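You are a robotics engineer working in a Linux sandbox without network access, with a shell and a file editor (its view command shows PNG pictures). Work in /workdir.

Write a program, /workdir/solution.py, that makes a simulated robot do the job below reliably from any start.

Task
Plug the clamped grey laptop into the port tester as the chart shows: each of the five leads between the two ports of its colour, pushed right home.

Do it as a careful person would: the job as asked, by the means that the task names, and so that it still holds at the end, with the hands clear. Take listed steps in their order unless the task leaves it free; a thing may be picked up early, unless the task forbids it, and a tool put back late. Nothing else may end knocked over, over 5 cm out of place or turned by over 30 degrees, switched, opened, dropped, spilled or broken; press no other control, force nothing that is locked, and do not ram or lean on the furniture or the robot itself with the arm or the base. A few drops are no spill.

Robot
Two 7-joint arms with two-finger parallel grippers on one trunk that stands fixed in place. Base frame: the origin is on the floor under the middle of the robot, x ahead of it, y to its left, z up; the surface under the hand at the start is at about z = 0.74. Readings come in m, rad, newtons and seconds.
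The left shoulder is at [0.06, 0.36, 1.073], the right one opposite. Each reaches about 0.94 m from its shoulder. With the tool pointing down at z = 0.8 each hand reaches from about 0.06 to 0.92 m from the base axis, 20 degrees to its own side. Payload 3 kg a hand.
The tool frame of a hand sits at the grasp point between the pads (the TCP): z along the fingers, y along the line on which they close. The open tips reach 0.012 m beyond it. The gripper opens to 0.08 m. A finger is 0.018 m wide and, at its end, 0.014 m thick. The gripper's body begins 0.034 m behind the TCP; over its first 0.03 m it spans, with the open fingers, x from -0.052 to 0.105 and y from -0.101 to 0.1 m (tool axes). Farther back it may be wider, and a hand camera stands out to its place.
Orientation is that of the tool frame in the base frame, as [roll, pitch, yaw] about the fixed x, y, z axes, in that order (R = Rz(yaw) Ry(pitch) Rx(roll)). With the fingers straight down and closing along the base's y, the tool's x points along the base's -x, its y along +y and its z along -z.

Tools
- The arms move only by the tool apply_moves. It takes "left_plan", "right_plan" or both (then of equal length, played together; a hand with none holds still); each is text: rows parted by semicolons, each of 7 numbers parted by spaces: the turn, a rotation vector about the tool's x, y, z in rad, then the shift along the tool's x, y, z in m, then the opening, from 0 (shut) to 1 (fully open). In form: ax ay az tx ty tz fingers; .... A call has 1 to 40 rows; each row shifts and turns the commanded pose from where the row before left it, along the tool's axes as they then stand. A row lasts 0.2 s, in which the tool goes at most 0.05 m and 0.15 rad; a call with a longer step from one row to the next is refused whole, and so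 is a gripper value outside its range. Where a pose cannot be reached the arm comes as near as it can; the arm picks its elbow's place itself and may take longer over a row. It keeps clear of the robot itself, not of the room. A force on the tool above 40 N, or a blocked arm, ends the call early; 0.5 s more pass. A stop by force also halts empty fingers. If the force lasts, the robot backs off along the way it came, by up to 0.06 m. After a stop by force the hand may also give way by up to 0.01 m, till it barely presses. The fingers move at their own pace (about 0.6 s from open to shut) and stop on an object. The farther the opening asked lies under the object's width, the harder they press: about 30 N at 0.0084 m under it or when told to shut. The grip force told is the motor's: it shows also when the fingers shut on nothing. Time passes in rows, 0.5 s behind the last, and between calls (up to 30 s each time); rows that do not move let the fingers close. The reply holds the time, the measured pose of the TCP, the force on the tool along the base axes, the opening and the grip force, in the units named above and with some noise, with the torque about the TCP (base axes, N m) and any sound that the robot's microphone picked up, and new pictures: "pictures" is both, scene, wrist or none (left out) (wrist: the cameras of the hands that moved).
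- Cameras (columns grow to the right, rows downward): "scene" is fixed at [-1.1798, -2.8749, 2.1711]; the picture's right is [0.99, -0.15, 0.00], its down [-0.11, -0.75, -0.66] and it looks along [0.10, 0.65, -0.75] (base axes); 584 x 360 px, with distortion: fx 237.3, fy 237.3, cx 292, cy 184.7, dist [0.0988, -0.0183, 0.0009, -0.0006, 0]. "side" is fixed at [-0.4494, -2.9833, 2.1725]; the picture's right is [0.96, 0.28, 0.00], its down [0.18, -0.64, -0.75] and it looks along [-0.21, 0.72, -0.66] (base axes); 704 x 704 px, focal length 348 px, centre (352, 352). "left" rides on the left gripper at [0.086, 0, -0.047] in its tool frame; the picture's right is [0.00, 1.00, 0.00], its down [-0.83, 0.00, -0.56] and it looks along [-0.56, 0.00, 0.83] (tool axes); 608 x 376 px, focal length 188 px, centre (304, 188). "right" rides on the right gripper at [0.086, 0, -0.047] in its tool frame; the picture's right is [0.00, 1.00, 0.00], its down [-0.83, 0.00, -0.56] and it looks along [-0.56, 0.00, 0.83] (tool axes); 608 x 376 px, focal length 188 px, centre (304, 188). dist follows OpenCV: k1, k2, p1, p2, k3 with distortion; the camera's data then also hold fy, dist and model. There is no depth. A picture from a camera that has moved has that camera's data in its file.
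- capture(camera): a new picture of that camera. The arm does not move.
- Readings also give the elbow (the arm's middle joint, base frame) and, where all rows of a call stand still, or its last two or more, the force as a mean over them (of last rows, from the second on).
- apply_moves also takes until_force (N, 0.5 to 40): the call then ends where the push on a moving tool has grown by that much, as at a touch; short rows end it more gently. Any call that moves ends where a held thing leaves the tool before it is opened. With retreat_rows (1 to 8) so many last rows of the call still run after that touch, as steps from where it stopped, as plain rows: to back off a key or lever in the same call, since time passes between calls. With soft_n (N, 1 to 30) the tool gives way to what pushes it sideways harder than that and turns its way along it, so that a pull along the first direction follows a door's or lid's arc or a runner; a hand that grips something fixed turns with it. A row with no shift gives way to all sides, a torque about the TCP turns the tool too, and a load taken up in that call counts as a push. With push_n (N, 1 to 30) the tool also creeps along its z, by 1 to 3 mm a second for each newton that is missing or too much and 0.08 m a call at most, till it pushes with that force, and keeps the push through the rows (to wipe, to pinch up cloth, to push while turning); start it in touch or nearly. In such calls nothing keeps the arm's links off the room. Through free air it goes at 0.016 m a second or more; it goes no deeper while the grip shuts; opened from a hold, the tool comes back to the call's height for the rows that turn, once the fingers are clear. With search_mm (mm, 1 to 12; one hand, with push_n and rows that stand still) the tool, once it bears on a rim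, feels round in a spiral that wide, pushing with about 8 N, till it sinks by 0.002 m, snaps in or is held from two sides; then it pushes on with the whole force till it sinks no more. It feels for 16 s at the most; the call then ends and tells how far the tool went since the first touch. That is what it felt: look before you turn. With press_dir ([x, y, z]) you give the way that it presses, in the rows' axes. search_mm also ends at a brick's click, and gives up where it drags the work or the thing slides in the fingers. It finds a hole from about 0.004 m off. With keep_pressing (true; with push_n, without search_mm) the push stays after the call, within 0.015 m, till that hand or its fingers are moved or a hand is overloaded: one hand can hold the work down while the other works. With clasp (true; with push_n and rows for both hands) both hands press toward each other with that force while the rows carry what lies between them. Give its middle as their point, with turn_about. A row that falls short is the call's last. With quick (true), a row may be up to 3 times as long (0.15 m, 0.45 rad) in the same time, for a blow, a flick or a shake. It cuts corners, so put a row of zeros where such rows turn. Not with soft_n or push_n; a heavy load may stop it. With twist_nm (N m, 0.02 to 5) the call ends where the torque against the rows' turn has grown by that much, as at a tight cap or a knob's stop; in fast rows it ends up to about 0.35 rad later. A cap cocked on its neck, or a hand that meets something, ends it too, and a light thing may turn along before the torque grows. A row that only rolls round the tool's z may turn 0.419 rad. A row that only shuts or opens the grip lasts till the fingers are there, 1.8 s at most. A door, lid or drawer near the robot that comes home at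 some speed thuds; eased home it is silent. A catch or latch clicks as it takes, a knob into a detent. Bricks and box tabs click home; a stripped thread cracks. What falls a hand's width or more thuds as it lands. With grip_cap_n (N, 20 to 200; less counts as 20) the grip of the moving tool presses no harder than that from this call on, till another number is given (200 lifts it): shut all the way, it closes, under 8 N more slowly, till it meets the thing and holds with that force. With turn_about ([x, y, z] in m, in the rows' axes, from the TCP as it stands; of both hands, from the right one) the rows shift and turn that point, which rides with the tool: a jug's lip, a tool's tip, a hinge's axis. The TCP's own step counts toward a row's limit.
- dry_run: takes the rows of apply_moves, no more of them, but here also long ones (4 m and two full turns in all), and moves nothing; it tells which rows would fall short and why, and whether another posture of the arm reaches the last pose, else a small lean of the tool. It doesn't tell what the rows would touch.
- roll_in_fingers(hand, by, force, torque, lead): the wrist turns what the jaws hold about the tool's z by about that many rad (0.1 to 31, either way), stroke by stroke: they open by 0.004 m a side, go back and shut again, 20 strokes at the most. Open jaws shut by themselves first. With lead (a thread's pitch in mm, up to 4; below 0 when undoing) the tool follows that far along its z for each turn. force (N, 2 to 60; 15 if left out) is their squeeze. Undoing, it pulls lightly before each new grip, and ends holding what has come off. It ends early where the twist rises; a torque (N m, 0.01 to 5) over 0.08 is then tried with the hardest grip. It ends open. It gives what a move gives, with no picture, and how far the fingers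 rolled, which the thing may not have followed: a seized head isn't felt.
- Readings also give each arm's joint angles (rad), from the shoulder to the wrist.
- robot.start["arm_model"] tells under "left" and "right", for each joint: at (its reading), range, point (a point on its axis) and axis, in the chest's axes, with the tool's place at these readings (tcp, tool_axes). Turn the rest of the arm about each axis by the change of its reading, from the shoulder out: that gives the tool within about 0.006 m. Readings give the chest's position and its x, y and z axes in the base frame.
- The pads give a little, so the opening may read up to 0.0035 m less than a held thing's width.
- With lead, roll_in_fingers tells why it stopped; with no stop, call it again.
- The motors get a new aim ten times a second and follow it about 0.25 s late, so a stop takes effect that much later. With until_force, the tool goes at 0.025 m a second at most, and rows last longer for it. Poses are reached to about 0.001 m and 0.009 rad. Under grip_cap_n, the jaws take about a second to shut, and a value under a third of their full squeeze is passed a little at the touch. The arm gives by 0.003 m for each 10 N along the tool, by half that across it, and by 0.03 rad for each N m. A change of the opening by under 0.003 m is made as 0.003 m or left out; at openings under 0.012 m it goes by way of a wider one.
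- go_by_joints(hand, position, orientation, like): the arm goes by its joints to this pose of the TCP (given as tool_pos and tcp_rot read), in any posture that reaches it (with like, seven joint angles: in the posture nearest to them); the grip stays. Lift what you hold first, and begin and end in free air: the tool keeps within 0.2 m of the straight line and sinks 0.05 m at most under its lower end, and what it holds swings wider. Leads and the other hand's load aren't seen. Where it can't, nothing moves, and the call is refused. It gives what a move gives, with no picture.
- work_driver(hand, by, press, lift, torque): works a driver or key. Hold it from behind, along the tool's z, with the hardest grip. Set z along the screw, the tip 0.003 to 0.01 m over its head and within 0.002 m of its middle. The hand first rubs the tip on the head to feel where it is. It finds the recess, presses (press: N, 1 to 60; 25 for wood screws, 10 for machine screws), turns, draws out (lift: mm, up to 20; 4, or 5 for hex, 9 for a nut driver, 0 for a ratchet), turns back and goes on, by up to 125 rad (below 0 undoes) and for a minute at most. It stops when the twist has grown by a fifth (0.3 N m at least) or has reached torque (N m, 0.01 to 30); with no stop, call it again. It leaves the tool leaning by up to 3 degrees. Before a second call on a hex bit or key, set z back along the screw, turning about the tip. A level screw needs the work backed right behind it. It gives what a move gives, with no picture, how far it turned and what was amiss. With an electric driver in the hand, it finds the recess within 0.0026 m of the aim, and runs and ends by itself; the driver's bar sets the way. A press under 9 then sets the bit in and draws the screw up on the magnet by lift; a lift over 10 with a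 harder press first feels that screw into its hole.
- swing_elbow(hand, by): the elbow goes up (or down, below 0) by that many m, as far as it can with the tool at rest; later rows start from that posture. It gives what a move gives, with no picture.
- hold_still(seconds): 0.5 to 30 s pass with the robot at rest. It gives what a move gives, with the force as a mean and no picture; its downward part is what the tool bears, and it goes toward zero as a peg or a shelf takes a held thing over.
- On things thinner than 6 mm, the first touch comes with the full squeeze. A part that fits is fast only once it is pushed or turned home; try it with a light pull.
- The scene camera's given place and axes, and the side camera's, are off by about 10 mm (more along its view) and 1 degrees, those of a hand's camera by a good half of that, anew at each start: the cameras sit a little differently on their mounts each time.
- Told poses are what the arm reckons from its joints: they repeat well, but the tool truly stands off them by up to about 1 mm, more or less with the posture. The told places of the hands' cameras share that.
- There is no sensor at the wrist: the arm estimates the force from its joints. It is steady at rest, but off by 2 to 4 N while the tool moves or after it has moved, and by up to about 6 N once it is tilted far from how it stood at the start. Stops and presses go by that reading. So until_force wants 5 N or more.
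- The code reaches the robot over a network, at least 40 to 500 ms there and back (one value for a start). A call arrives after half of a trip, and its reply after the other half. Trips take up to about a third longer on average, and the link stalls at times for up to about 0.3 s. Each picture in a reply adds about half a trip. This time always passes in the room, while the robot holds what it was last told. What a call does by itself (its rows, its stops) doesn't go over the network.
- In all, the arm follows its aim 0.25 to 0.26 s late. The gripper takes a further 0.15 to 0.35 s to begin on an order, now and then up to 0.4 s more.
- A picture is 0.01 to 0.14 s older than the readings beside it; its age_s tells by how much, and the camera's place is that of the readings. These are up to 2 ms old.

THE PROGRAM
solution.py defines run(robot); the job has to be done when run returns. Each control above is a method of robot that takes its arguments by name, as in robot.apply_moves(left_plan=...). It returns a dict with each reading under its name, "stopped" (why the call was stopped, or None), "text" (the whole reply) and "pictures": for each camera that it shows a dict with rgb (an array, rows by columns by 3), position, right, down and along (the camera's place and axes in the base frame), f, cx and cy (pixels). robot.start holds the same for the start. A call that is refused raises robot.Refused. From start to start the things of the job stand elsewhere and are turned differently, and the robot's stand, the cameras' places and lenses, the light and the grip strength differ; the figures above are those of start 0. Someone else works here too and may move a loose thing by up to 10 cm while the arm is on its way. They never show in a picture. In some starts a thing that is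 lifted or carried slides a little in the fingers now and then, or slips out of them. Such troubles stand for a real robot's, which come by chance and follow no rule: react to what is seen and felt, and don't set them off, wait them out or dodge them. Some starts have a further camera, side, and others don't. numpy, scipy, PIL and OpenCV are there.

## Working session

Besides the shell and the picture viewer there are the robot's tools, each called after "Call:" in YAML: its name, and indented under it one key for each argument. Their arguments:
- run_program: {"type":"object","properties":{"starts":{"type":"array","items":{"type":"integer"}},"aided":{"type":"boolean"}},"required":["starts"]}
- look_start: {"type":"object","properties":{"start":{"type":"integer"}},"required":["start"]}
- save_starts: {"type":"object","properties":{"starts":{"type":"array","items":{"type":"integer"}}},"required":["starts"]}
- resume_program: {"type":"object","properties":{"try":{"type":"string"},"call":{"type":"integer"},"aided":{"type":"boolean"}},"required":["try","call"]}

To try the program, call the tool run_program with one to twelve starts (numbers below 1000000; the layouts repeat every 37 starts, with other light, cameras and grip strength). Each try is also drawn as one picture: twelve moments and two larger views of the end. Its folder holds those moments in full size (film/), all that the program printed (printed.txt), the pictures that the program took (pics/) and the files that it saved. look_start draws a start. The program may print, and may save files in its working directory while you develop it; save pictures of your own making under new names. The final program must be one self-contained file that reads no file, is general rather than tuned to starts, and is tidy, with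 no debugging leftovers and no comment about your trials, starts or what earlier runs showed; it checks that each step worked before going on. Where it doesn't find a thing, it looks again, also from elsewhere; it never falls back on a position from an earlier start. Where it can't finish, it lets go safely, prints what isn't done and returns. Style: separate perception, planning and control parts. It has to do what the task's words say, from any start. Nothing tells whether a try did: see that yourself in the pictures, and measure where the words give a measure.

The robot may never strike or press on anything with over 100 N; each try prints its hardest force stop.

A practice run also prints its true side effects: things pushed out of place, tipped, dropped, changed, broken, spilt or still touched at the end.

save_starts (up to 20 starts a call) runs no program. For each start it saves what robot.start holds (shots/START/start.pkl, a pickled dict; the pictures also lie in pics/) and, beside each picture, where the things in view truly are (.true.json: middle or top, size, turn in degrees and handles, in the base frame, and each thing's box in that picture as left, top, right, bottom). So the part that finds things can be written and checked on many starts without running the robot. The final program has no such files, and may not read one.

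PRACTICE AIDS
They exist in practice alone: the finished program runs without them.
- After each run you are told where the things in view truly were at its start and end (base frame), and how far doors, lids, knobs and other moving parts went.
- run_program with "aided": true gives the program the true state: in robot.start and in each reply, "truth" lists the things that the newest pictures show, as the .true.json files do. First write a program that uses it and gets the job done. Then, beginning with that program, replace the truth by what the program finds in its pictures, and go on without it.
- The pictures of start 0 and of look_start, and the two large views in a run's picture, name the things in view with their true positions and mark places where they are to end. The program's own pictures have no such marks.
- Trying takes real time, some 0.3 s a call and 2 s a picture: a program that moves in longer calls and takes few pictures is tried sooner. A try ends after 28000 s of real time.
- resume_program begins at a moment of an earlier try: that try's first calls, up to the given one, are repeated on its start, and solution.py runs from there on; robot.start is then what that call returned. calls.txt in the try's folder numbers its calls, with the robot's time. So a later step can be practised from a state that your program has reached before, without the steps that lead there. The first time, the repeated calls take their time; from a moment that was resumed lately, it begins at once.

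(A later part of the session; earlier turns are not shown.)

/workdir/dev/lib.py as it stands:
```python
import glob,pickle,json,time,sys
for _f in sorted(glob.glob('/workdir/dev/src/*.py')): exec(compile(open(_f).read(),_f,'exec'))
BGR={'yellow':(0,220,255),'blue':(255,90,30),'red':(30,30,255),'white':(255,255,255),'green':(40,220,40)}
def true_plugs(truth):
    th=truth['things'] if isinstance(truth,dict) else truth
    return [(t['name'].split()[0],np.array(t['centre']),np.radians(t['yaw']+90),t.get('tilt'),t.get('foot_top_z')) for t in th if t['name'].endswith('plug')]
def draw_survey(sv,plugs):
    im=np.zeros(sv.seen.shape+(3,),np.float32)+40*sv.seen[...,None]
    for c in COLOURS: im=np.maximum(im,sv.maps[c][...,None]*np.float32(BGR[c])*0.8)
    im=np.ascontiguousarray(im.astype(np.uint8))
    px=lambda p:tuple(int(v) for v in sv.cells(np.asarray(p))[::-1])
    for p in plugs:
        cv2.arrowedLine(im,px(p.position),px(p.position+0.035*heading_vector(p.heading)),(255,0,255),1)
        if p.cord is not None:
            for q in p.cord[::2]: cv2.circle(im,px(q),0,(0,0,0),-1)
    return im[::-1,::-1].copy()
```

```bash
cd /workdir/dev && cat src/60_arm.py src/70_job.py; cat debug.py; cat build.sh
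```

```text
# ----------------------------------------------------------------------------------------------
# Control
# ----------------------------------------------------------------------------------------------


class Arms:
    """Both arms: turns poses into rows, and keeps the newest readings and the sounds heard."""

    MAX_ROWS = 40

    def __init__(self, robot):
        self.robot = robot
        self.reading = robot.start
        self.cameras = {side: Camera() for side in SIDES}
        self.opening = {side: self.width(side) for side in SIDES}
        self.sounds = Counter()

    def position(self, side):
        return np.array(self.reading[f'{side}_tool_pos'])

    def axes(self, side):
        return Rotation.from_euler('xyz', self.reading[f'{side}_tcp_rot']).as_matrix()

    def pose(self, side):
        yaw, roll, dip = Rotation.from_matrix(self.axes(side) @ FINGERS_DOWN).as_euler('ZXY')
        return Pose(self.position(side), yaw, -dip, roll)

    def width(self, side):
        return self.reading[f'{side}_grip_width']

    def look(self, side):
        fingers = [self.position(side) + corners @ self.axes(side).T
                   for corners in finger_corners(self.width(side))]
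        return View(self.robot.capture(camera=side)['pictures'][side], self.cameras[side], fingers)

    def rows_through(self, side, goals, step=0.045, turn=0.13):
        """Rows that lead from the present pose through the goals."""
        rows = []
        start, position, axes = self.pose(side), self.position(side), self.axes(side)
        for goal in goals:
            shift, swing = goal.position - start.position, goal.angles - start.angles
            count = int(max(np.linalg.norm(shift) / step, np.linalg.norm(swing) / turn)) + 1
            for share in np.arange(1, count + 1) / count:
                pose = Pose(start.position + share * shift, *start.angles + share * swing)
                spin = Rotation.from_matrix(axes.T @ pose.axes).as_rotvec()
                spin *= min(1.0, 0.149 / (np.linalg.norm(spin) + 1e-9))
                rows.append([*spin, *axes.T @ (pose.position - position), self.opening[side]])
                position, axes = pose.position, axes @ Rotation.from_rotvec(spin).as_matrix()
            start = goal
        return rows

    def rest_rows(self, side, count):
        return [[0.0] * 6 + [self.opening[side]]] * count

    def play(self, plans, **options):
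        """Play rows for one or both hands. Returns whether they ran to their end."""
        length = max(map(len, plans.values()))
        plans = {side: rows + self.rest_rows(side, length - len(rows)) for side, rows in plans.items()}
        for first in range(0, length, self.MAX_ROWS):
            texts = {f'{side}_plan': '; '.join(
                ' '.join(f'{value:.6f}' for value in (*row[:6], min(1.0, row[6] / FULL_OPENING)))
                for row in rows[first:first + self.MAX_ROWS]) for side, rows in plans.items()}
            self.reading = self.robot.apply_moves(**texts, **options)
            self.sounds.update(sound for sound in ('snap', 'pop') if sound in str(self.reading.get('heard')))
            if self.reading['stopped']:
                return False
        return True

    def move(self, side, *goals, step=0.045, **options):
        return self.play({side: self.rows_through(side, goals, step)}, **options)

    def move_both(self, goals):
        return self.play({side: self.rows_through(side, goals[side]) for side in goals})

    def shift(self, side, offset, **options):
        return self.move(side, self.pose(side).shifted(offset), **options)

    def route(self, side, goal, height):
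        """Poses that lead to a goal by way of at least this height."""
        here = self.pose(side)
        ends = [pose.at_height(height) for pose in (here, goal) if pose.position[2] < height - 0.005]
        return [*ends, goal]

    def set_opening(self, side, opening):
        self.opening[side] = opening
        return self.play({side: self.rest_rows(side, 2)})


def note(*words):
    pass


class Job:
    """The whole job, step by step."""

    MAX_STEPS = 45

    def __init__(self, robot):
        self.arms = Arms(robot)
        self.devices = []
        self.setbacks = Counter()

    @property
    def middle(self):
        """The point on the table halfway between the two rows of ports."""
        return np.mean([device.centre for device in self.devices], axis=0) - UP * PORT_HEIGHT

    @property
    def travel_height(self):
        return self.middle[2] + 0.115

    def find_devices(self):
        arms = self.arms
        for x, z in ((0.42, 0.98), (0.50, 0.95), (0.36, 0.95)):
            arms.move_both({'left': [Pose(np.array([x, 0.22, z]), 0.0, 0.3)],
                            'right': [Pose(np.array([x, -0.16, z]), 0.0, 0.3)]})
            found = []
            for side in SIDES:
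                view = arms.look(side)
                arms.cameras[side].table_rgb = measure_table_colour(view)
                found.append(find_port_rows(view))
            if all(len(rows) == 2 for rows in found):
                self.devices = [found[0][0], found[1][1]]
                if self.calibrate_cameras():
                    return True
        return False

    def calibrate_cameras(self):
        arms, views, agreeing = self.arms, {side: [] for side in SIDES}, {}
        poses = [Pose(np.array([-0.10, 0.0, 0.09]), 0.0, 0.4), Pose(np.array([-0.07, -0.04, 0.07]), 0.5, 0.35),
                 Pose(np.array([-0.06, 0.0, 0.06]), 0.0, 0.0), Pose(np.array([-0.07, 0.04, 0.07]), -0.5, 0.35),
                 Pose(np.array([-0.06, 0.0, 0.05]), 0.0, 0.45)]
        for pose in poses:
            arms.move_both({side: [pose.shifted(device.centre + (0, outward, 0))]
                            for side, device, outward in zip(SIDES, self.devices, (0.015, -0.015))})
            for side, device in zip(SIDES, self.devices):
                views[side].append(arms.look(side))
                if pose is poses[0] and calibrate(arms.cameras[side], device, views[side], (0.03, 0.004)) < 2:
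                    return False
        for side, device in zip(SIDES, self.devices):
            agreeing[side] = calibrate(arms.cameras[side], device, views[side], (0.015, 0.004, 0.002))
            note('calibrated', side, agreeing[side], device.centre, device.yaw, arms.cameras[side].mount)
        return min(agreeing.values()) >= 10

    def survey(self):
        """Look over the table with both hands."""
        arms = self.arms
        goals = {}
        for side, y in zip(SIDES, (0.16, -0.16)):
            arms.opening[side] = 0.03
            goals[side] = arms.route(side, Pose(self.middle + (-0.13, y, 0.16), 0.0, -0.3), self.travel_height)
        arms.move_both(goals)
        return Survey([arms.look(side) for side in SIDES], self.devices)

    def resting_pose(self, side):
        return Pose(np.array([max(0.36, self.middle[0] - 0.3), 0.33 if side == 'left' else -0.36,
                              self.middle[2] + 0.28]))

    def pick(self, step):
        """Take hold of the plug or its cord. Returns whether the hand holds it."""
        arms, grasp, plug = self.arms, step.grasp, step.plug
        side = grasp.side
        idle, = set(SIDES) - {side}
        arms.opening[side] = grasp.opening
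        hover = grasp.pose.shifted(UP * 0.06)
        arms.move_both({side: arms.route(side, hover, self.travel_height), idle: [self.resting_pose(idle)]})
        if np.linalg.norm(arms.position(side) - hover.position) > 0.006:
            note('hover not reached', arms.position(side) - hover.position, arms.reading['stopped'])
            return False
        close_up = Survey([arms.look(side)], self.devices)
        seen = close_up.fit_plug(plug.colour, plug.position, plug.heading + np.radians([-15, 0, 15]), 0.008)
        note('close up', seen.quality, (seen.position - plug.position) * 1000, wrap(seen.heading - plug.heading))
        pose = grasp.pose
        if step.action != 'drag':
            if seen.quality < PLUG_QUALITY or np.linalg.norm(seen.position - plug.position) > 0.006:
                return False
            pose = pose.shifted(seen.position - plug.position)
        note('opening', arms.width(side), grasp.opening)
        arms.move(side, pose.shifted(UP * 0.02), step=0.02)
        for aside in (0.0, 0.002, -0.002):
            goal = pose.shifted(pose.axes[:, 1] * aside + UP * 0.0012)
            if aside:
                arms.move(side, arms.pose(side).shifted(UP * 0.004), goal.shifted(UP * 0.018), step=0.01)
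            arms.move(side, goal, step=0.003, until_force=6)
            note('down', (arms.position(side) - pose.position) @ pose.axes * 1000, arms.reading['stopped'])
            if arms.position(side)[2] - pose.position[2] < 0.0055:
                break
        else:
            return False
        arms.set_opening(side, 0.0)
        grasp.to_plug[2] -= arms.position(side)[2] - pose.position[2]
        note('grip', arms.width(side), (arms.position(side) - pose.position) * 1000)
        return -0.0035 < arms.width(side) - grasp.width < 0.002

    def let_go(self, side):
        """Open a little and rise."""
        arms = self.arms
        arms.set_opening(side, min(FULL_OPENING, arms.width(side) + 0.009))
        arms.move(side, arms.pose(side).at_height(self.travel_height), step=0.02)

    def park(self, step):
        arms, side = self.arms, step.grasp.side
        lift = 0.02 if step.action == 'drag' else 0.035
        here = arms.pose(side)
        away = here.shifted(UP * lift + (min(0.0, self.middle[0] - 0.115 - here.position[0]), 0, 0))
        arms.move(side, here.shifted(UP * lift), away, step.parking.shifted(UP * lift),
                  step.parking.shifted(UP * 0.01), step=0.02)
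        arms.move(side, step.parking.shifted(UP * -0.002), step=0.003, until_force=6)
        return True

    def insert(self, step):
        arms, grasp, device, colour = self.arms, step.grasp, step.device, step.plug.colour
        side, kind = grasp.side, KINDS[colour]
        arms.look(side)
        ready = port_pose(grasp, device, colour, 0.03)
        height = self.middle[2] + 0.09
        arms.move(side, *arms.route(side, ready, height), step=0.025)
        note('carried', arms.width(side), arms.reading['stopped'])
        if arms.width(side) < grasp.width - 0.0035:
            return False
        arms.look(side)
        for aside, up in ((0, 1.2), (0, 3.5), (0, -1)):
            offset = device.axes @ (0, aside, up) / 1000
            start = port_pose(grasp, device, colour, 0.004).shifted(offset)
            arms.move(side, start, step=0.01)
            arms.move(side, start)
            snaps = arms.sounds['snap']
            home = port_pose(grasp, device, colour, kind.front - kind.tip).shifted(offset)
            for force in (26, 32):
                arms.move(side, home.shifted(device.axes[:, 0] * 0.014), step=0.002, until_force=force)
                note('push', aside, up, (arms.position(side) - home.position) @ device.axes * 1000,
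                     arms.reading.get('heard'), arms.width(side), str(arms.reading['stopped'])[:18])
                if arms.sounds['snap'] > snaps:
                    device.seated.add(colour)
                    return True
                if (arms.position(side) - home.position) @ device.axes[:, 0] < kind.front - kind.tip + 0.002:
                    break
        arms.move(side, ready, step=0.01)
        arms.move(side, ready.shifted((-0.08, 0, 0)), ready.shifted((-0.08, 0, 0.004 - PORT_HEIGHT + kind.height / 2)), step=0.02)
        return False

    def missing(self):
        return [(colour, device) for colour in COLOURS for device in self.devices if colour not in device.seated]

    def work(self):
        for _ in range(self.MAX_STEPS):
            wanted = Counter(colour for colour, _ in self.missing())
            if not wanted:
                return
            survey = self.survey()
            leads = [plugs for colour, count in wanted.items() if (plugs := survey.find_plugs(colour, count))]
            step = choose_step(leads, survey, self.devices, self.setbacks)
            note('step', survey, leads, step)
            if step is None:
                return
            done = self.pick(step) and (self.insert(step) if step.action == 'insert' else self.park(step))
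            self.let_go(step.grasp.side)
            self.setbacks[step.plug.colour, step.action] += 0.0 if done and step.action == 'insert' else 0.3 if done else 0.7
            note('done', done, dict(self.arms.sounds))


def run(robot):
    job = Job(robot)
    if not job.find_devices():
        print('Not done: the ports were not found.')
        return
    job.work()
    job.survey()
    print('Not done:', [colour for colour, _ in job.missing()]) if job.missing() else print('Done.')


import pickle, time, traceback
_LOG = open('log.txt', 'w'); _REC = []; _STATE = {}
_BGR = {'yellow': (0, 220, 255), 'blue': (255, 90, 30), 'red': (30, 30, 255), 'white': (255, 255, 255), 'green': (40, 220, 40)}
def _fmt(w):
    if isinstance(w, np.ndarray): return '[' + ' '.join('%.4g' % round(float(v), 4 if _STATE.get('fine') else 1) for v in w.ravel()) + ']'
    if isinstance(w, float): return '%.4g' % w
    return str(w)[:70].replace('stopped in row','stop').replace(' hand): the force on the tool','')
def _draw(sv, leads, step):
    im = np.zeros(sv.seen.shape + (3,), np.float32) + 40 * sv.seen[..., None]
    for c in COLOURS: im = np.maximum(im, sv.maps[c][..., None] * np.float32(_BGR[c]) * 0.85)
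    im = np.ascontiguousarray(im.astype(np.uint8))
    px = lambda p: tuple(int(v) for v in sv.cells(np.asarray(p))[::-1])
    for p in sum(leads, []):
        cv2.arrowedLine(im, px(p.position), px(p.position + 0.035 * heading_vector(p.heading)), (255, 0, 255), 1)
    if step:
        g = step.grasp
        for pose, col in ((g.pose, (255, 255, 0)), (step.parking, (0, 140, 255))):
            if pose is None: continue
            for f in finger_corners(g.opening):
                pts = pose.position + f[f[:, 2] > 0] @ pose.axes.T
                cv2.polylines(im, [cv2.convexHull(np.int32([px(q) for q in pts]))], True, col, 1)
            pts = pose.position + box_corners((-.022, -.103, -.034), (.022, .103, -.034)) @ pose.axes.T
            cv2.polylines(im, [cv2.convexHull(np.int32([px(q) for q in pts]))], True, col, 1)
    return im[::-1, ::-1].copy()
def note(*words):
    job = _STATE['job']; t = job.arms.reading['t']
    _STATE['fine'] = words[0] in ('step', 'calibrated')
    if words[0] == 'step':
        _, sv, leads, step = words; n = _STATE['n'] = _STATE.get('n', 0) + 1
        im = _draw(sv, leads, step)
        words = ['STEP', n, 'pic', len(_REC), ' '.join('%s%.2f' % (p.colour[0], p.quality) for p in sum(leads, []))]
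        if step:
            g = step.grasp; p = step.plug
            words += ['\n    ', step.action, p.colour, 'LT'[step.device is job.devices[1]], g.side, 'at', (p.position - job.middle)[:2].round(3), 'head', round(np.degrees(p.heading)),
                      'yaw', round(np.degrees(g.pose.yaw)), 'tilt', g.pose.tilt, 'open', round(g.opening, 3), 'cost', round(g.cost, 2), round(step.cost, 2)]
            cv2.putText(im, '%d %s %s %s' % (n, step.action, p.colour, g.side), (5, 20), 0, 0.7, (255, 255, 255), 2)
        cv2.imwrite('map%02d.png' % n, im)
    print('%6.1f' % t, *map(_fmt, words), file=_LOG, flush=True)
_look = Arms.look
def _look2(self, side):
    real = self.robot
    class Spy:
        def capture(_, **k):
            r = real.capture(**k); _STATE['last'] = r; return r
    self.robot = Spy()
    try: v = _look(self, side)
    finally: self.robot = real
    r = _STATE['last']; job = _STATE['job']
    pic = dict(r['pictures'][side]); name = 'v%03d.png' % len(_REC)
    cv2.imwrite(name, np.asarray(pic.pop('rgb'))[..., ::-1])
    _REC.append(dict(side=side, pic=pic, file=name, truth=r.get('truth'), pos=self.position(side), axes=self.axes(side), width=self.width(side),
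                     caller=traceback.extract_stack()[-2].name, t=self.reading['t'], step=_STATE.get('n', 0), seated=[set(d.seated) for d in job.devices]))
    return v
Arms.look = _look2
_init = Job.__init__
def _init2(self, robot):
    _init(self, robot); _STATE['job'] = self
Job.__init__ = _init2
_run = run
def run(robot):
    try: _run(robot)
    except Exception:
        traceback.print_exc(file=_LOG); print(traceback.format_exc()[-600:])
    finally:
        job = _STATE['job']; _LOG.flush()
        pickle.dump(dict(views=_REC, devices=[(d.centre, d.yaw, d.colours) for d in job.devices],
                         cameras={s: (c.mount, c.table_rgb) for s, c in job.arms.cameras.items()}), open('rec.pkl', 'wb'))
#!/bin/bash
# usage: build.sh [extra files...]
cd /workdir; cat dev/src/*.py "$@" > solution.py; python3 -c "import ast;ast.parse(open('solution.py').read())"
```

```bash
cd /workdir/dev && cat t_hand3.py; cat hand_data.py; cat exp_turn.py; ls -la . ..; ls ../runs 2>/dev/null | tail
```

```text
exec(open('/workdir/dev/hand_data.py').read())
TINT={'yellow':(.6,.6,-1.0),'blue':(-.9,0,1.1),'red':(1.2,-1,0),'white':(-.4,0,1.4),'green':(-.8,1.6,-.6)}
# per kind: front, rear, radius ; common: taper, rw, rh, sleeve len, r0, r1
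SH={c:np.array([k.front*1e3,k.rear*1e3+.3,3.,4.8,9.]) for c,k in KINDS.items()}
ANG=np.linspace(0,2*np.pi,16,endpoint=False)+np.pi/16
DIRS=np.c_[np.cos(ANG),np.sin(ANG)]
def ring(x,w,h,r):
    r=min(r,w/2,h/2)
    return np.c_[np.full(16,x),np.sign(DIRS)*(w/2-r,h/2-r)+r*DIRS]
def model(c,sh):
    k=KINDS[c]; f,re,r,t,sl=sh*1e-3; s0,s1=.0035,.0028
    return np.array([ring(f,k.width,k.height,r),ring(re+t,k.width,k.height,r),ring(re,.7*k.width,.75*k.height,.4*r),ring(re,2*s0,2*s0,s0),ring(re-sl,2*s1,2*s1,s1)])
def along(poly,n):
    poly=np.r_[poly,poly[:1]]; d=np.r_[0,np.cumsum(np.linalg.norm(np.diff(poly,axis=0),axis=1))]
    s=np.linspace(0,d[-1],n+1); p=np.c_[np.interp(s,d,poly[:,0]),np.interp(s,d,poly[:,1])]
    t=np.diff(p,axis=0); return (p[1:]+p[:-1])/2, t[:,::-1]*(-1,1)
def edges(view,rings,centre,axes):
    px=view.project(centre+rings@axes.T).astype(np.float32)
    hull=lambda p:cv2.convexHull(p.reshape(-1,2))[:,0]
    body,sleeve=hull(px[:3]),hull(px[3:])
    a,b,c=along(body,60),along(hull(px[2]),24),along(hull(px[4]),12)
    P,N=np.r_[a[0],b[0],c[0]],np.r_[a[1],b[1],c[1]]
    L=np.linalg.norm(N,axis=1).clip(1e-6); N=N/L[:,None]
    mid=px[4].mean(0); half=np.ptp(px[4][:,0])/2
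    W=L*(SIDE+abs(N[:,1])); hidden=(abs(P[:,0]-mid[0])<half+0.5)&(P[:,1]<px[3][:,1].mean())
    hidden[84:]=P[84:,1]<mid[1]
    W[hidden]=0; W[60:]*=CREASE
    return P,N,W
def grads(view,c):
    im=np.log(cv2.GaussianBlur(view.rgb.astype(np.float32),(0,0),0.7)+12)
    im=np.dstack([im@np.float32(TINT[c]),im.mean(-1)])
    return cv2.Sobel(im,cv2.CV_32F,1,0,scale=1/8),cv2.Sobel(im,cv2.CV_32F,0,1,scale=1/8)
def strength(G,P,N):
    P=P.astype(np.float32); P=P[None] if P.ndim==2 else P
    gx,gy=(cv2.remap(g,P[...,0],P[...,1],cv2.INTER_LINEAR) for g in G)
    nx,ny=N[:,0,None],N[:,1,None]
    d=gx*nx+gy*ny
    v=np.where(np.arange(len(N))<60,d[...,0],abs(d[...,1]))
    return np.sign(v)*abs(v)**POW
SIDE,CREASE,POW=0.05,0.7,0.5
def score(s,rings,v):
    ax=frame(s['pose'].yaw,0,s['pose'].roll)
    P,N,W=edges(s['view'],rings,s['nom']+ax@(v[:3]*1e-3),ax@frame(0,np.radians(v[3]),np.radians(v[4])))
    return (strength(s['G'],P,N)[0]@W)/50
def prep(s):
    s['G']=grads(s['view'],s['colour']); s['nom']=s['centre'].copy()
def fit(s,rings,pitches,rolls=(0,),free=True):
    ax=frame(s['pose'].yaw,0,s['pose'].roll); best=(-9,)
    sh=np.array([(a,b) for a in np.arange(-4,4.1,1) for b in np.arange(-14,14.1,1)])
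    J=np.stack([s['view'].project(s['nom']+ax[:,i]*1e-3)-s['view'].project(s['nom']) for i in (1,2)],1)
    for p in pitches:
      for r in rolls:
        P,N,W=edges(s['view'],rings,s['nom'],ax@frame(0,np.radians(p),np.radians(r)))
        sc=strength(s['G'],P+sh[:,None],N)@W/50; i=sc.argmax()
        if sc[i]>best[0]: best=(sc[i],np.r_[0,np.linalg.solve(J,sh[i]),p,r])
    v0=best[1]; idx=[1,2,3,4] if free else [1,2]
    def f(x):
        v=v0.copy(); v[idx]=x; return -score(s,rings,v)
    r=minimize(f,v0[idx],method='Nelder-Mead',options=dict(initial_simplex=v0[idx]+np.r_[np.zeros((1,len(idx))),np.diag([.4,.4,2,4][:len(idx)])],xatol=0.1,fatol=2e-4))
    v=v0.copy(); v[idx]=r.x
    return v,-r.fun
if __name__=='__main__':
    S=inhand(sorted(glob.glob('runs/01[0134]_*')))
    S=[s for s in S if (s['gap']>0.02 and s['pose'].tilt<0.1 or s['centre'][2]<0.76) and abs(s['pitch'])<0.5 and (KINDS[s['colour']].round_nose or -0.0013<s['width']-KINDS[s['colour']].width<-0.0003)]
    for s in S: prep(s)
    for c in COLOURS:
        C=[s for s in S if s['colour']==c and -0.0013<s['width']-KINDS[c].width<-0.0005 and abs(s['pose'].roll)<0.05]
        for it in range(3):
            rings=model(c,SH[c]); V=[fit(s,rings,[np.degrees(s['pitch'])],free=False)[0] for s in C]
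            def f(x):
                rings=model(c,x); return -np.mean([score(s,rings,v) for s,v in zip(C,V)])
            r=minimize(f,SH[c],method='Nelder-Mead',options=dict(initial_simplex=SH[c]+np.r_[np.zeros((1,5)),np.eye(5)*.7],xatol=0.1,fatol=1e-3)); SH[c]=r.x
        print(c,len(C),SH[c].round(1),round(-r.fun,3),'offset',np.mean(V,0).round(1)[:3],flush=True)
    ims=[]
    for c in COLOURS:
        C=[s for s in S if s['colour']==c]; rings=model(c,SH[c]); E=[]
        for s in C:
            v,q=fit(s,rings,np.arange(-24,25,3)); s['v']=v; E.append((v[3]-np.degrees(s['pitch']),v[4],q))
        E=np.array(E); print(c,len(C),'pitch err med %.1f mad %.1f  >4deg: %d'%(np.median(E[:,0]),np.median(abs(E[:,0]-np.median(E[:,0]))),(abs(E[:,0])>4).sum()),'roll mad %.1f'%np.median(abs(E[:,1])),np.sort(E[:,0]).round().astype(int)[[0,1,2,3,-4,-3,-2,-1]],np.sort(abs(E[:,1])).round()[-4:])
        row=[]
        for i in list(np.argsort(-abs(E[:,0]))[:6])+[0,5,10]:
            s=C[i]; v=s['v']; ax=frame(s['pose'].yaw,0,s['pose'].roll)
            P,N,W=edges(s['view'],rings,s['nom']+ax@(v[:3]*1e-3),ax@frame(0,np.radians(v[3]),np.radians(v[4])))
            im=crop(s,3,[P[W>0]]); cv2.putText(im,'%.0f/%.0f r%.0f'%(v[3],np.degrees(s['pitch']),v[4]),(2,245),0,0.5,(255,255,0),1); row.append(im)
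        ims.append(np.hstack(row))
    cv2.imwrite('view/a.png',np.vstack(ims))
exec(open('/workdir/dev/lib.py').read())
def inhand(dirs,callers=('insert','_trial','_truth','inspect')):
    out=[]
    for d in dirs:
        if not glob.glob(d+'/rec.pkl'): continue
        r=pickle.load(open(d+'/rec.pkl','rb'))
        cams={}
        for s,(m,t) in r['cameras'].items(): c=Camera(); c.mount=m; c.table_rgb=t; cams[s]=c
        face=np.mean([x[0][0] for x in r['devices']])
        for v in r['views']:
            if v['caller'] not in callers or not v['truth'] or not 0.008<v['width']<0.0225: continue
            th=v['truth']['things'] if isinstance(v['truth'],dict) else v['truth']
            th=[t for t in th if t['name'].endswith('plug')]
            if not th: continue
            t=min(th,key=lambda t:np.linalg.norm(np.array(t['centre'])-v['pos']))
            c=t['name'].split()[0]
            if np.linalg.norm(np.array(t['centre'])-v['pos'])>0.02 or v['width']>KINDS[c].width+0.003: continue
            pic=dict(v['pic']); pic['rgb']=cv2.imread(d+'/'+v['file'])[...,::-1]
            yaw,roll,dip=Rotation.from_matrix(v['axes']@FINGERS_DOWN).as_euler('ZXY')
            out.append(dict(name=d[5:8]+'_'+d.split('start')[1]+'_'+v['file'][1:4],view=View(pic,cams[v['side']]),colour=c,t=t,pos=v['pos'],axes=v['axes'],width=v['width'],
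                pose=Pose(v['pos'],yaw,-dip,roll),centre=np.array(t['centre']),pitch=np.radians(t['tilt']-90),gap=face-t['centre'][0]-KINDS[c].tip,caller=v['caller']))
    return out
def crop(s,z=5,lines=()):
    u=np.int32(s['view'].project(s['pos']+s['axes']@(0,0,.006))); x0,y0=u[0]-32,u[1]-50
    im=s['view'].rgb[y0:y0+84,x0:x0+64][...,::-1].astype(np.float32); im=np.clip(255*(im/np.percentile(im,99.5))**0.7,0,255).astype(np.uint8)
    im=cv2.resize(im,None,fx=z,fy=z,interpolation=cv2.INTER_CUBIC)
    for l in lines:
        for p in (l-(x0,y0)+0.5)*z-0.5: cv2.circle(im,tuple(np.int32(np.round(p))),1,(255,0,255),-1)
    cv2.putText(im,s['name'],(2,12),0,0.4,(0,255,255),1)
    return im


def _true(arms, side, colour):
    arms.look(side); tr = _REC[-1]['truth']; th = tr['things'] if isinstance(tr, dict) else tr
    t = min([t for t in th if t['name'].endswith('plug') and t['name'].startswith(colour)], key=lambda t: np.linalg.norm(np.array(t['centre']) - arms.position(side)))
    return 'pic %d off %s yaw %d tilt %d' % (len(_REC) - 1, ((np.array(t['centre']) - arms.position(side)) @ arms.axes(side) * 1000).round(1), t['yaw'], t['tilt'])


def _say(arms, tag, side, goal=None):
    r = arms.reading
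    print('  %.0f' % r['t'], tag, '' if goal is None else ((arms.position(side) - goal.position) * 1000).round(1), 'F', np.round(r['left_ft_force']), np.round(r['right_ft_force']), 'w', r['left_grip_width'], r['right_grip_width'],
          'elb %.2f %.2f' % (r['left_elbow'][1], r['right_elbow'][1]), 'j7 %.1f %.1f' % (r['left_joint angles'][6], r['right_joint angles'][6]), (r['stopped'] or '')[:100], file=_LOG, flush=True)


def _spin(arms, side, angle):
    n = int(abs(angle) / 0.25) + 1
    arms.play({side: [[0, 0, angle / n, 0, 0, 0, arms.opening[side]]] * n})


def _turn(job, step, angle):
    arms, grasp, colour = job.arms, step.grasp, step.plug.colour
    side, kind = grasp.side, KINDS[colour]
    helper, = set(SIDES) - {side}
    yaw = -np.pi / 2 if side == 'left' else np.pi / 2
    spot = job.middle + (-0.17, 0, 0.10)
    plug_axes = frame(yaw, 0.7)
    pose = Pose(spot - plug_axes @ grasp.to_plug, yaw, 0.7 + grasp.pose.tilt)
    axis = plug_axes[:, 0]
    take = Pose(spot + axis * (kind.tip - 0.0065 + FINGER_TIP), -yaw, np.pi / 2 - 0.7)
    arms.opening[helper] = 0.03
    arms.move(side, arms.pose(side).at_height(spot[2]), pose, step=0.025); _say(arms, 'present', side, pose)
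    arms.move(helper, take.shifted(axis * 0.10), take.shifted(axis * 0.03)); _say(arms, 'near', helper, take.shifted(axis * 0.03))
    arms.look(helper)
    for part in range(round(abs(angle) / (np.pi / 2))):
        arms.move(helper, take, step=0.005, until_force=8); _say(arms, 'take', helper, take)
        arms.set_opening(helper, 0.0); _say(arms, 'shut', helper, take)
        arms.set_opening(side, 0.032); _say(arms, 'loose', side, pose)
        _spin(arms, helper, np.sign(angle) * np.pi / 2); _say(arms, 'spun', helper, take)
        arms.robot.capture(camera='scene')
        arms.set_opening(side, 0.0); _say(arms, 'regrip', side, pose)
        arms.set_opening(helper, 0.03)
        arms.shift(helper, axis * 0.03, step=0.01)
        _spin(arms, helper, -np.sign(angle) * np.pi / 2)
        print('  ', _true(arms, side, colour), file=_LOG)
    arms.move(helper, take.shifted(axis * 0.10), job.resting_pose(helper))


_insert0 = Job.insert
def _insert(self, step):
    print(step.plug.colour, _true(self.arms, step.grasp.side, step.plug.colour), file=_LOG)
    _turn(self, step, np.pi * (1 if len(_DONE) % 2 else -1))
    _DONE.add(step.plug.colour)
    return _insert0(self, step)
_DONE = set()
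Job.insert = _insert
Job.missing = lambda self: [(c, d) for c in ('blue', 'white', 'red') for d in self.devices if c not in _DONE]
Job.resting_pose = lambda self, side: Pose(np.array([0.5, 0.28 if side == 'left' else -0.33, 1.25]))
Job.MAX_STEPS = 6
.:
total 136
drwxr-xr-x 3 agent agent 4096 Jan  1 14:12 .
drwxr-xr-x 8 agent agent 4096 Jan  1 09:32 ..
-rw-r--r-- 1 agent agent 1951 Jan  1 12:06 aim.py
-rw-r--r-- 1 agent agent 3193 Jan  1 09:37 ba0.py
-rw-r--r-- 1 agent agent 2067 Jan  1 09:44 base.py
-rw-r--r-- 1 agent agent 1256 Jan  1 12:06 brief.py
-rwxr-xr-x 1 agent agent  159 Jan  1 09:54 build.sh
-rw-r--r-- 1 agent agent  879 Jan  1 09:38 cal0.pkl
-rw-r--r-- 1 agent agent 1555 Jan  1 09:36 colstat.py
-rw-r--r-- 1 agent agent  522 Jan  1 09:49 crops.py
-rw-r--r-- 1 agent agent 3885 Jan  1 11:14 debug.py
-rw-r--r-- 1 agent agent 1873 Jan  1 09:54 exp_collect.py
-rw-r--r-- 1 agent agent 1444 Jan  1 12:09 exp_elbow.py
-rw-r--r-- 1 agent agent 2911 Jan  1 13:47 exp_roll.py
-rw-r--r-- 1 agent agent 4016 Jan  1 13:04 exp_search.py
-rw-r--r-- 1 agent agent 3181 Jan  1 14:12 exp_turn.py
-rw-r--r-- 1 agent agent 1658 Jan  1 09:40 geom.py
-rw-r--r-- 1 agent agent 1968 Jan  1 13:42 hand_data.py
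-rw-r--r-- 1 agent agent 1027 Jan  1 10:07 lib.py
-rw-r--r-- 1 agent agent  448 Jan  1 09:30 mont.py
-rw-r--r-- 1 agent agent  670 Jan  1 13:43 shapes.pkl
-rw-r--r-- 1 agent agent  632 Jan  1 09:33 sheet.py
drwxr-xr-x 2 agent agent 4096 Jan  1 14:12 src
-rw-r--r-- 1 agent agent 1326 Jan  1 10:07 t_cal.py
-rw-r--r-- 1 agent agent 1702 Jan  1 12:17 t_hand0.py
-rw-r--r-- 1 agent agent 1012 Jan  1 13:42 t_hand1.py
-rw-r--r-- 1 agent agent 5308 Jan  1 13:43 t_hand2.py
-rw-r--r-- 1 agent agent 5319 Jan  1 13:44 t_hand3.py
-rw-r--r-- 1 agent agent 1126 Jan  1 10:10 t_plan.py
-rw-r--r-- 1 agent agent  941 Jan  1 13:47 t_roll.py
-rw-r--r-- 1 agent agent  693 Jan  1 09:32 tri.py
-rw-r--r-- 1 agent agent 1153 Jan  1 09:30 truthplot.py

..:
total 88
drwxr-xr-x  8 agent agent  4096 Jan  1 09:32 .
drwxr-xr-x 22 root  root   4096 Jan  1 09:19 ..
drwxr-xr-x  3 agent agent  4096 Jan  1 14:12 dev
drwxr-xr-x  2 agent agent  4096 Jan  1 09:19 pics
drwxr-xr-x 27 agent agent  4096 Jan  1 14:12 runs
drwxr-xr-x 39 agent agent  4096 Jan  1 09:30 shots
-rw-r--r--  1 agent agent 53253 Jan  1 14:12 solution.py
drwxr-xr-x  3 agent agent  4096 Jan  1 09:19 start0
drwxr-xr-x  2 agent agent  4096 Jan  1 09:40 view
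011_start6
012_start6
013_start0
013_start3
014_start0
014_start3
015_start0
015_start13
016_start0
016_start6
```

```bash
cd /workdir && ls runs; ls runs/011_start6 | head -80 | tr '\n' ' '; cat dev/lib.py dev/brief.py dev/t_roll.py dev/t_plan.py dev/exp_search.py; cat runs/016_start6/log.txt | head -30
```

```text
002_start1
004_start0
005_start0
006_start0
007_start0
008_start0
009_start0
009_start1
009_start6
010_start0
011_start1
011_start13
011_start18
011_start27
011_start32
011_start6
012_start6
013_start0
013_start3
014_start0
014_start3
015_start0
015_start13
016_start0
016_start6
calls.txt film film.png log.txt map01.png map02.png map03.png map04.png map05.png map06.png map07.png map08.png map09.png map10.png map11.png map12.png map13.png map14.png map15.png map16.png map17.png map18.png map19.png map20.png map21.png map22.png map23.png map24.png map25.png map26.png map27.png map28.png map29.png map30.png map31.png map32.png map33.png map34.png map35.png map36.png map37.png map38.png map39.png map40.png map41.png map42.png map43.png map44.png map45.png pics printed.txt rec.pkl solution.py v000.png v001.png v002.png v003.png v004.png v005.png v006.png v007.png v008.png v009.png v010.png v011.png v012.png v013.png v014.png v015.png v016.png v017.png v018.png v019.png v020.png v021.png v022.png v023.png v024.png v025.png v026.png import glob,pickle,json,time,sys
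for _f in sorted(glob.glob('/workdir/dev/src/*.py')): exec(compile(open(_f).read(),_f,'exec'))
BGR={'yellow':(0,220,255),'blue':(255,90,30),'red':(30,30,255),'white':(255,255,255),'green':(40,220,40)}
def true_plugs(truth):
    th=truth['things'] if isinstance(truth,dict) else truth
    return [(t['name'].split()[0],np.array(t['centre']),np.radians(t['yaw']+90),t.get('tilt'),t.get('foot_top_z')) for t in th if t['name'].endswith('plug')]
def draw_survey(sv,plugs):
    im=np.zeros(sv.seen.shape+(3,),np.float32)+40*sv.seen[...,None]
    for c in COLOURS: im=np.maximum(im,sv.maps[c][...,None]*np.float32(BGR[c])*0.8)
    im=np.ascontiguousarray(im.astype(np.uint8))
    px=lambda p:tuple(int(v) for v in sv.cells(np.asarray(p))[::-1])
    for p in plugs:
        cv2.arrowedLine(im,px(p.position),px(p.position+0.035*heading_vector(p.heading)),(255,0,255),1)
        if p.cord is not None:
            for q in p.cord[::2]: cv2.circle(im,px(q),0,(0,0,0),-1)
    return im[::-1,::-1].copy()
import sys,re
# one line per step
for f in sys.argv[1:]:
    print('==',f); out=''
    for l in open(f+'/log.txt'):
        w=l.split()
        if len(w)<2: continue
        if w[1]=='STEP': print(out); out='%2s v%s n%d'%(w[2],w[4],len(w)-5)
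        elif w[0] in('insert','park','drag','flip','turn','press'): out+=' %s %s %s %s %s h%s y%s t%s c%s'%(w[0][:4],w[1][:3],w[2],w[3][0],re.search(r'\[.*\]',l).group().replace('0.','.'),w[w.index('head')+1],w[w.index('yaw')+1],w[w.index('tilt')+1],w[-1])
        elif w[1]=='close': out+=' q%.2f'%float(w[3])
        elif w[1]=='down':
            z=-float(re.search(r'\[(.*)\]',l).group(1).split()[2])
            if z>3: out+=' HIGH%.0f'%z
        elif w[1]=='grip': out+=' g%.1f'%(float(w[2])*1000)
        elif w[1]=='carried':
            out+=' c%.1f'%(float(w[2])*1000)+('' if w[3]=='None' else ' STOP')
        elif w[1]=='push': out+=' p%s%s'%(re.search(r'\[(.*)\]',l).group(1).split()[0],'S' if 'snap' in l else '')+('POP' if 'pop' in l else '')
        elif w[1]=='done': out+=' OK' if w[2]=='True' else ' FAIL'; out+=' pop%s'%re.search(r"pop': (\d+)",l).group(1) if 'pop' in l else ''
        elif w[1] in('opening','calibrated'): pass
        else: out+=' <'+' '.join(w[1:])[:90]+'>'
    print(out)
exec(open('/workdir/dev/lib.py').read())
for d in sys.argv[1:]:
    r=pickle.load(open(d+'/rec.pkl','rb')); out={c:'' for c in ('blue','white','red')}; last=None
    V=[v for v in r['views'] if v['caller'] in('survey','<listcomp>')]
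    for a,b in zip(V[::2],V[1::2]):
        th={(t['name'],tuple(t['centre'])):t for v in (a,b) for t in (v['truth']['things'] if isinstance(v['truth'],dict) else v['truth'])}.values()
        for c in out:
            s=''
            for t in sorted([t for t in th if t['name'].startswith(c) and t['name'].endswith('plug')],key=lambda t:t['centre'][1]):
                e=np.ptp(t['foot_top_z'])-KINDS[c].height
                s+='S' if t['centre'][2]>0.785 else '.' if e<0.0006 or(c!='blue' and e<0.0025) else 'p' if abs(t['tilt']-90)>3 and e<0.05*abs(np.sin(np.radians(t['tilt']-90)))+.001 else 'R'
            out[c]+=s.ljust(2,'?')+' '
    print(d); [print('  %-5s'%c,o[:130]) for c,o in out.items()]
exec(open('/workdir/dev/lib.py').read())
for st in (0,6):
    rec=pickle.load(open(f'runs/009_start{st}/rec.pkl','rb')); cams={};dev={}
    for s in SIDES:
        cam=cams[s]=Camera(); v=View([p for a,p,t in rec['first'] if a==s][0],cam); cam.table_rgb=measure_table_colour(v)
        rows=find_port_rows(v); d=dev[s]=rows[0 if s=='left' else -1]
        vs=[View(p,cam) for a,p,t in rec['cal'] if a==s]
        n=calibrate(cam,d,vs[:1],(0.03,0.004)); n=calibrate(cam,d,vs,(0.015,0.004,0.002))
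    devs=list(dev.values())
    sv=Survey([View(p,cams[a]) for a,p,t in rec['survey2']],devs)
    for c in COLOURS:
        plugs=sv.find_plugs(c,2)
        if not plugs: print(c,'none'); continue
        for p,d in destinations(plugs,devs):
            t0=time.time(); steps=steps_for(p,d,sv,devs); b={}
            for s in sorted(steps,key=lambda s:-s.cost): b[s.action]=s
            print(st,c,'LT'[d is devs[1]],round(sv.face-p.position[0],3),round(np.degrees(p.heading)),'%.1fs'%(time.time()-t0),[(a,s.grasp.side[0],round(np.degrees(s.grasp.pose.yaw)),round(float(s.grasp.opening),3),round(s.cost,1)) for a,s in b.items()])


def _truth(arms, side, colour):
    arms.look(side); tr = _REC[-1]['truth']; th = tr['things'] if isinstance(tr, dict) else tr
    return min([t for t in th if t['name'].endswith('plug') and t['name'].startswith(colour)], key=lambda t: np.linalg.norm(np.array(t['centre']) - arms.position(side)))


def _trial(job, step, label, aside=0, up=0, pitch=0, roll=0, remedy=None, push=30):
    arms, grasp, device, colour = job.arms, step.grasp, step.device, step.plug.colour
    side, kind = grasp.side, KINDS[colour]
    base = port_pose(grasp, device, colour, 0.0)
    nose_tool = base.axes.T @ (device.port(colour) - base.position)
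    def at(gap, roll=roll):
        turned = replace(base, tilt=base.tilt + np.radians(pitch), roll=np.radians(roll))
        target = device.port(colour) + device.axes @ (-gap, aside / 1000, up / 1000 + 0.0015)
        return replace(turned, position=target - turned.axes @ nose_tool)
    n = arms.sounds['snap']; out = [colour, label]
    def state(tag):
        t = _truth(arms, side, colour)
        out.append('| %s%s left %.0f ax %.0f p %d' % (tag, ' SNAP' if arms.sounds['snap'] > n else '', (device.port(colour)[0] - t['centre'][0] - kind.front) * 1000,
                   (t['centre'][0] - arms.position(side)[0]) * 1000, t['tilt'] - 90) + (' FELL' if t['centre'][2] < 0.77 else ''))
        return arms.sounds['snap'] > n
    ahead = lambda: [float(v) for v in arms.axes(side).T @ device.axes[:, 0]]
    arms.move(side, at(0.02), step=0.01)
    arms.move(side, at(0.003), step=0.01)
    arms.move(side, at(0.003))
    arms.play({side: arms.rest_rows(side, 3)}, push_n=push, search_mm=5, press_dir=ahead())
    ok = state('search')
    if not ok and remedy == 'wiggle':
        here = arms.pose(side)
        arms.move(side, *[here.shifted(UP * z / 1000) for z in (2, -2, 4, -4, 0)], step=0.001, push_n=20, press_dir=ahead())
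        ok = state('wiggle')
        if not ok:
            arms.shift(side, device.axes[:, 0] * 0.02, step=0.003, until_force=32); ok = state('push')
    if not ok and remedy == 'sweep':
        arms.move(side, at(0.003)); arms.move(side, at(-0.003), step=0.002, until_force=6)
        gap = (at(0).position - arms.position(side)) @ device.axes[:, 0]
        arms.move(side, *[at(gap, r) for r in np.linspace(roll, -roll / 2, 20)], push_n=8, press_dir=ahead())
        ok = state('sweep')
        if not ok:
            arms.shift(side, device.axes[:, 0] * 0.02, step=0.003, until_force=32); ok = state('push')
    if not ok and remedy == 'press':
        arms.set_opening(side, kind.width + 0.007); state('released')
        behind = Pose(device.port(colour) - device.axes[:, 0] * (kind.tip - kind.rear + FINGER_WIDTH / 2) + UP * 0.004, device.yaw)
        arms.move(side, behind, step=0.008); arms.set_opening(side, 0.0); state('shut w%.1f' % (arms.width(side) * 1000))
        arms.shift(side, device.axes[:, 0] * 0.03, step=0.003, until_force=34); state('press')
    else:
        arms.shift(side, -device.axes[:, 0] * 0.022, step=0.004)
    print(*out, file=_LOG, flush=True)


def _insert(self, step):
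    arms, grasp, device, colour = self.arms, step.grasp, step.device, step.plug.colour
    side = grasp.side
    ready = port_pose(grasp, device, colour, 0.03)
    arms.move(side, *arms.route(side, ready, self.middle[2] + 0.09), step=0.025)
    s = 1 if grasp.pose.tilt < 0.1 else -1
    tests = [('pitch%d' % (10 * s), dict(pitch=10 * s, up=2.5 * s, remedy='wiggle'))]
    if not KINDS[colour].round_nose: tests = [('roll5', dict(roll=5, remedy='sweep')), ('roll12', dict(roll=-12, remedy='sweep'))] + tests
    for label, kw in tests + [('weak', dict(push=9, up=-1.5, remedy='press'))]:
        _trial(self, step, label, **kw)
    _DONE.add(colour); device.seated.add(colour)
    return True
_DONE = set()
Job.insert = _insert
Job.missing = lambda self: [(c, d) for c in COLOURS for d in self.devices if c not in _DONE]
Job.resting_pose = lambda self, side: Pose(np.array([0.5, 0.28 if side == 'left' else -0.33, 1.25]))
Job.MAX_STEPS = 9
  14.8 calibrated left 24 [0.7768 0.2751 0.791] 0.0005359 [-0.0043 -0.0064 -0.0122 0.0041 0.0059 -0.0044]
  14.8 calibrated right 25 [0.7769 -0.0301 0.7924] -0.001753 [0.0008 -0.0029 0.0074 0.0013 0.0044 -0.0024]
  18.6 STEP 1 pic 14 b0.99 b0.98 w0.96 w0.94 r0.97 r0.96 
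     park blue L left at [-0.084 -0.172] head 102 yaw -33 tilt 0.3 open 0.05 cost 1.41 1.93
  25.2 close up 0.9604 [-2 -0.4 0] 0
  25.2 opening 0.0502 0.05021
  28.8 down [-1.2 1.3 -4.4] stop 7 (left changed by as much
  30.4 grip 0.0139 [-0 -0 5.7]
  40.1 done True {}
  45.3 STEP 2 pic 17 b0.98 b0.98 w0.96 w0.94 r0.97 r0.96 
     insert blue L left at [-0.125 -0.111] head 48 yaw 48 tilt 0 open 0.026 cost 0.02 0.02
  50.5 close up 0.9743 [-1.3 -1.5 0] 0
  50.5 opening 0.026 0.026
  53.9 down [0.1 -0.3 -0.5] None
  55.3 grip 0.0143 [0.3 -0.1 0.7]
blue pic 18 off [-4.7 -0.5  6.4] yaw -42 tilt 90
  61 present [-0.2  0.5  0.2] F [-4. -0. -4.] [-0.  1.  1.] w 0.0143 0.0296 elb 0.56 -0.33 j7 -1.0 -0.0 
  65 near [ 1.1 -1.3 -0.3] F [-2.  1. -4.] [ 2. -1. -2.] w 0.0143 0.0296 elb 0.56 -0.27 j7 -1.0 -2.1 
  68 take [-1.2  0.8  0.2] F [-2.  1. -4.] [ 1. -2.  0.] w 0.0143 0.0296 elb 0.56 -0.26 j7 -1.0 -2.1 
  70 shut [-0.7  0.7 -0.3] F [-5.  1. -4.] [ 3. -1. -1.] w 0.0143 0.0109 elb 0.56 -0.26 j7 -1.0 -2.1 
  71 loose [ 0.3  0.2 -0.5] F [-3.  1. -4.] [ 1. -1. -2.] w 0.0321 0.0109 elb 0.56 -0.26 j7 -1.0 -2.1 
  73 spun [-1.4  1.1 -0.6] F [-3.  1. -4.] [ 1. -0. -2.] w 0.0321 0.0109 elb 0.56 -0.28 j7 -1.0 -3.6 
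  74 regrip [ 0.1  0.2 -0.6] F [-3.  1. -4.] [ 2.  0. -1.] w 0.0134 0.0109 elb 0.56 -0.28 j7 -1.0 -3.6 
   pic 20 off [-4.7 -0.2  4.7] yaw -90 tilt 130
  81 take [ 1.  -0.6 -0.2] F [-3.  1. -4.] [-0. -3.  0.] w 0.0134 0.0299 elb 0.56 -0.26 j7 -1.0 -2.0 
  82 shut [-0.1 -0.4 -0.3] F [-1.  1. -4.] [-1. -3. -0.] w 0.0134 0.0071 elb 0.56 -0.26 j7 -1.0 -2.0 
  84 loose [-0.2  0.  -0.6] F [-3.  1. -4.] [ 0. -2. -1.] w 0.0325 0.0071 elb 0.56 -0.26 j7 -1.0 -2.0 
  86 spun [ 0.3 -1.2 -0. ] F [-3.  1. -4.] [ 0.  1. -2.] w 0.0325 0.0071 elb 0.56 -0.29 j7 -1.0 -3.5 
  87 regrip [-0.2  0.  -0.4] F [-4.  1. -4.] [ 1.  0. -1.] w 0.0143 0.0071 elb 0.56 -0.29 j7 -1.0 -3.5 
   pic 21 off [-5.3 -0.   5.3] yaw -1 tilt 130
```

View /workdir/start0/pics/000_left.png

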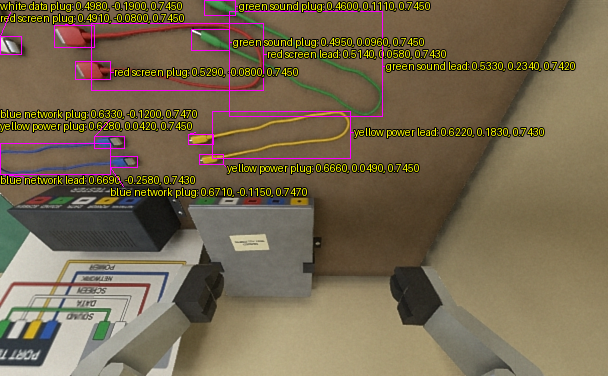

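```bash
cd /workdir && cat dev/mont.py; python3 - <<'E'
import cv2,numpy as np,glob
rows=[]
for d,ns in (('011_start1',(1,5,9,13)),('011_start13',(1,4,8,12)),('011_start27',(1,5,9,13))):
    rows.append(np.hstack([cv2.resize(cv2.imread(f'runs/{d}/map{n:02d}.png'),(480,202),interpolation=cv2.INTER_AREA) for n in ns]))
cv2.imwrite('view/a.png',np.vstack(rows))
E
python3 dev/brief.py runs/011_start1 | head -22 | cut -c1-150; cat shots/0/pics/*left.true.json | head -c 1500
```

```text
import pickle, numpy as np, cv2
for k in range(0,37,6):
    rows=[]
    for s in range(k,min(k+6,37)):
        d=pickle.load(open(f'shots/{s}/start.pkl','rb'))
        im=np.hstack([d['pictures']['right']['rgb'],d['pictures']['left']['rgb']])[:,:,::-1].copy()
        im=im[:300]
        im=np.ascontiguousarray(im)
        cv2.putText(im,str(s),(5,20),0,0.7,(0,255,255),2)
        rows.append(im)
    cv2.imwrite(f'view/m{k}.png',np.vstack(rows))
== runs/011_start1

 1 v14 n10 inse blu L r [-.103 -.073] h60 y60 t0.15 c1.13 q0.96 g14.1 c0.0 STOP FAIL
 2 v18 n10 drag blu L l [-.092 -.078] h51 y49 t0 c2.54 q0.86 g2.1 OK
 3 v21 n10 inse blu T l [-.074 -.093] h54 y27 t0.15 c0.68 q0.96 g14.1 c14.1 p-3.5S OK
 4 v26 n9 park blu L l [-.083 -.02] h27 y27 t0.3 c1.75 q0.94 g14.1 OK
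 5 v29 n9 inse blu L l [-.159 .012] h24 y24 t0 c0.24 q0.93 g14.1 c14.1 p-9.9 p1.4S OK
 6 v34 n8 inse yel L l [-.084 .017] h-60 y-42 t0.3 c1.23 q0.98 g10.9 c10.9 p0.5S OK
 7 v39 n7 park yel T l [-.118 -.002] h-60 y-51 t0 c2.35 q0.93 g10.9 OK
 8 v42 n7 inse yel T l [-.094 .026] h-15 y-15 t0 c0.41 q0.94 g10.9 c10.9 p2.6S OK
 9 v47 n6 drag red T l [-.19 .054] h-84 y-90 t0 c2.75 q-inf g2.5 OK
10 v50 n6 inse red T r [-.264 -.055] h36 y36 t0 c0.12 <hover not reached [0 -0 0.1] stop 7 (left hand): the arm was blocked; the commanded pose> FAIL
11 v52 n6 inse red T r [-.264 -.054] h36 y36 t0 c0.14 <hover not reached [0 -0 0] stop 7 (left hand): the arm was blocked; the commanded pose> FAIL
12 v54 n6 park red T l [-.263 -.054] h36 y36 t0 c1.17 q0.97 g19.9 OK
13 v57 n6 park red T l [-.252 -.004] h18 y18 t0 c1.08 q0.97 g20.8 OK
14 v60 n6 inse red T r [-.251 -.04] h3 y3 t0 c0.22 q0.98 g19.9 c19.9 p1.4S OK
15 v65 n5 drag red L r [-.157 .052] h-9 y76 t0 c3.32 q-inf g2.3 OK
16 v68 n5 park red L l [-.191 -.051] h54 y36 t0 c2.58 q0.95 g20.6 OK
17 v71 n5 inse red L l [-.231 -.046] h36 y36 t0 c0.02 q0.99 g19.9 c19.9 p-3.5 p0.6 p-4.3 p-3.7 p-1.1 p-1.1 p0.7 p3.2 p-2.7 p-1.7 p-1.2 p-1.1 p-1.2 p-1
18 v76 n5 park red L l [-.121 .147] h51 y24 t0 c3.31 q0.97 HIGH8 HIGH8 g20.4 OK
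19 v79 n4 park red L r [-.164 .128] h57 y75 t0 c1.5 <hover not reached [0 -0.3 0.1] stop 3 (left passed its limit a> FAIL
20 v81 n4 inse red L l [-.164 .128] h57 y57 t0 c0 q0.81 HIGH5 g19.7 c19.7 p-8.1 p-2 p1.1S OK
{"time_s": 0.0, "things": [{"name": "yellow power lead", "centre": [0.622, 0.183, 0.743], "corners": [[0.591, 0.283, 0.742], [0.625, 0.062, 0.745], [0.662, 0.069, 0.745], [0.62, 0.286, 0.742]], "top_z": 0.746, "box": [212, 111, 350, 158]}, {"name": "yellow power plug", "centre": [0.666, 0.049, 0.745], "size": [0.012, 0.011, 0.046], "yaw": -170.0, "tilt": 90, "foot_top_z": [0.74, 0.751], "box": [199, 154, 223, 164]}, {"name": "yellow power plug", "centre": [0.628, 0.042, 0.745], "size": [0.012, 0.011, 0.046], "yaw": -170.0, "tilt": 90, "foot_top_z": [0.74, 0.751], "box": [188, 134, 213, 144]}, {"name": "blue network lead", "centre": [0.669, -0.258, 0.743], "corners": [[0.636, -0.141, 0.747], [0.665, -0.365, 0.742], [0.697, -0.362, 0.742], [0.674, -0.137, 0.747]], "top_z": 0.748, "box": [0, 143, 110, 174]}, {"name": "blue network plug", "centre": [0.671, -0.115, 0.747], "size": [0.015, 0.014, 0.047], "yaw": 7.0, "tilt": 90, "foot_top_z": [0.74, 0.754], "box": [110, 156, 137, 167]}, {"name": "blue network plug", "centre": [0.633, -0.12, 0.747], "size": [0.015, 0.014, 0.047], "yaw": 7.0, "tilt": 90, "foot_top_z": [0.74, 0.754], "box": [94, 136, 124, 148]}, {"name": "red screen lead", "centre": [0.514, 0.058, 0.743], "corners": [[0.491, -0.06, 0.745], [0.529, -0.06, 0.745], [0.543, 0.15, 0.745], [0.498, 0.153, 0.745]], "top_z": 0.747, "box": [91, 23, 263, 90]}, {"name": "red screen plug", "centre": [0.529, -0.08, 0.745], "size": [0.021, 0.011, 0.045], "yaw": -180.0, "tilt": 90, "f
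```

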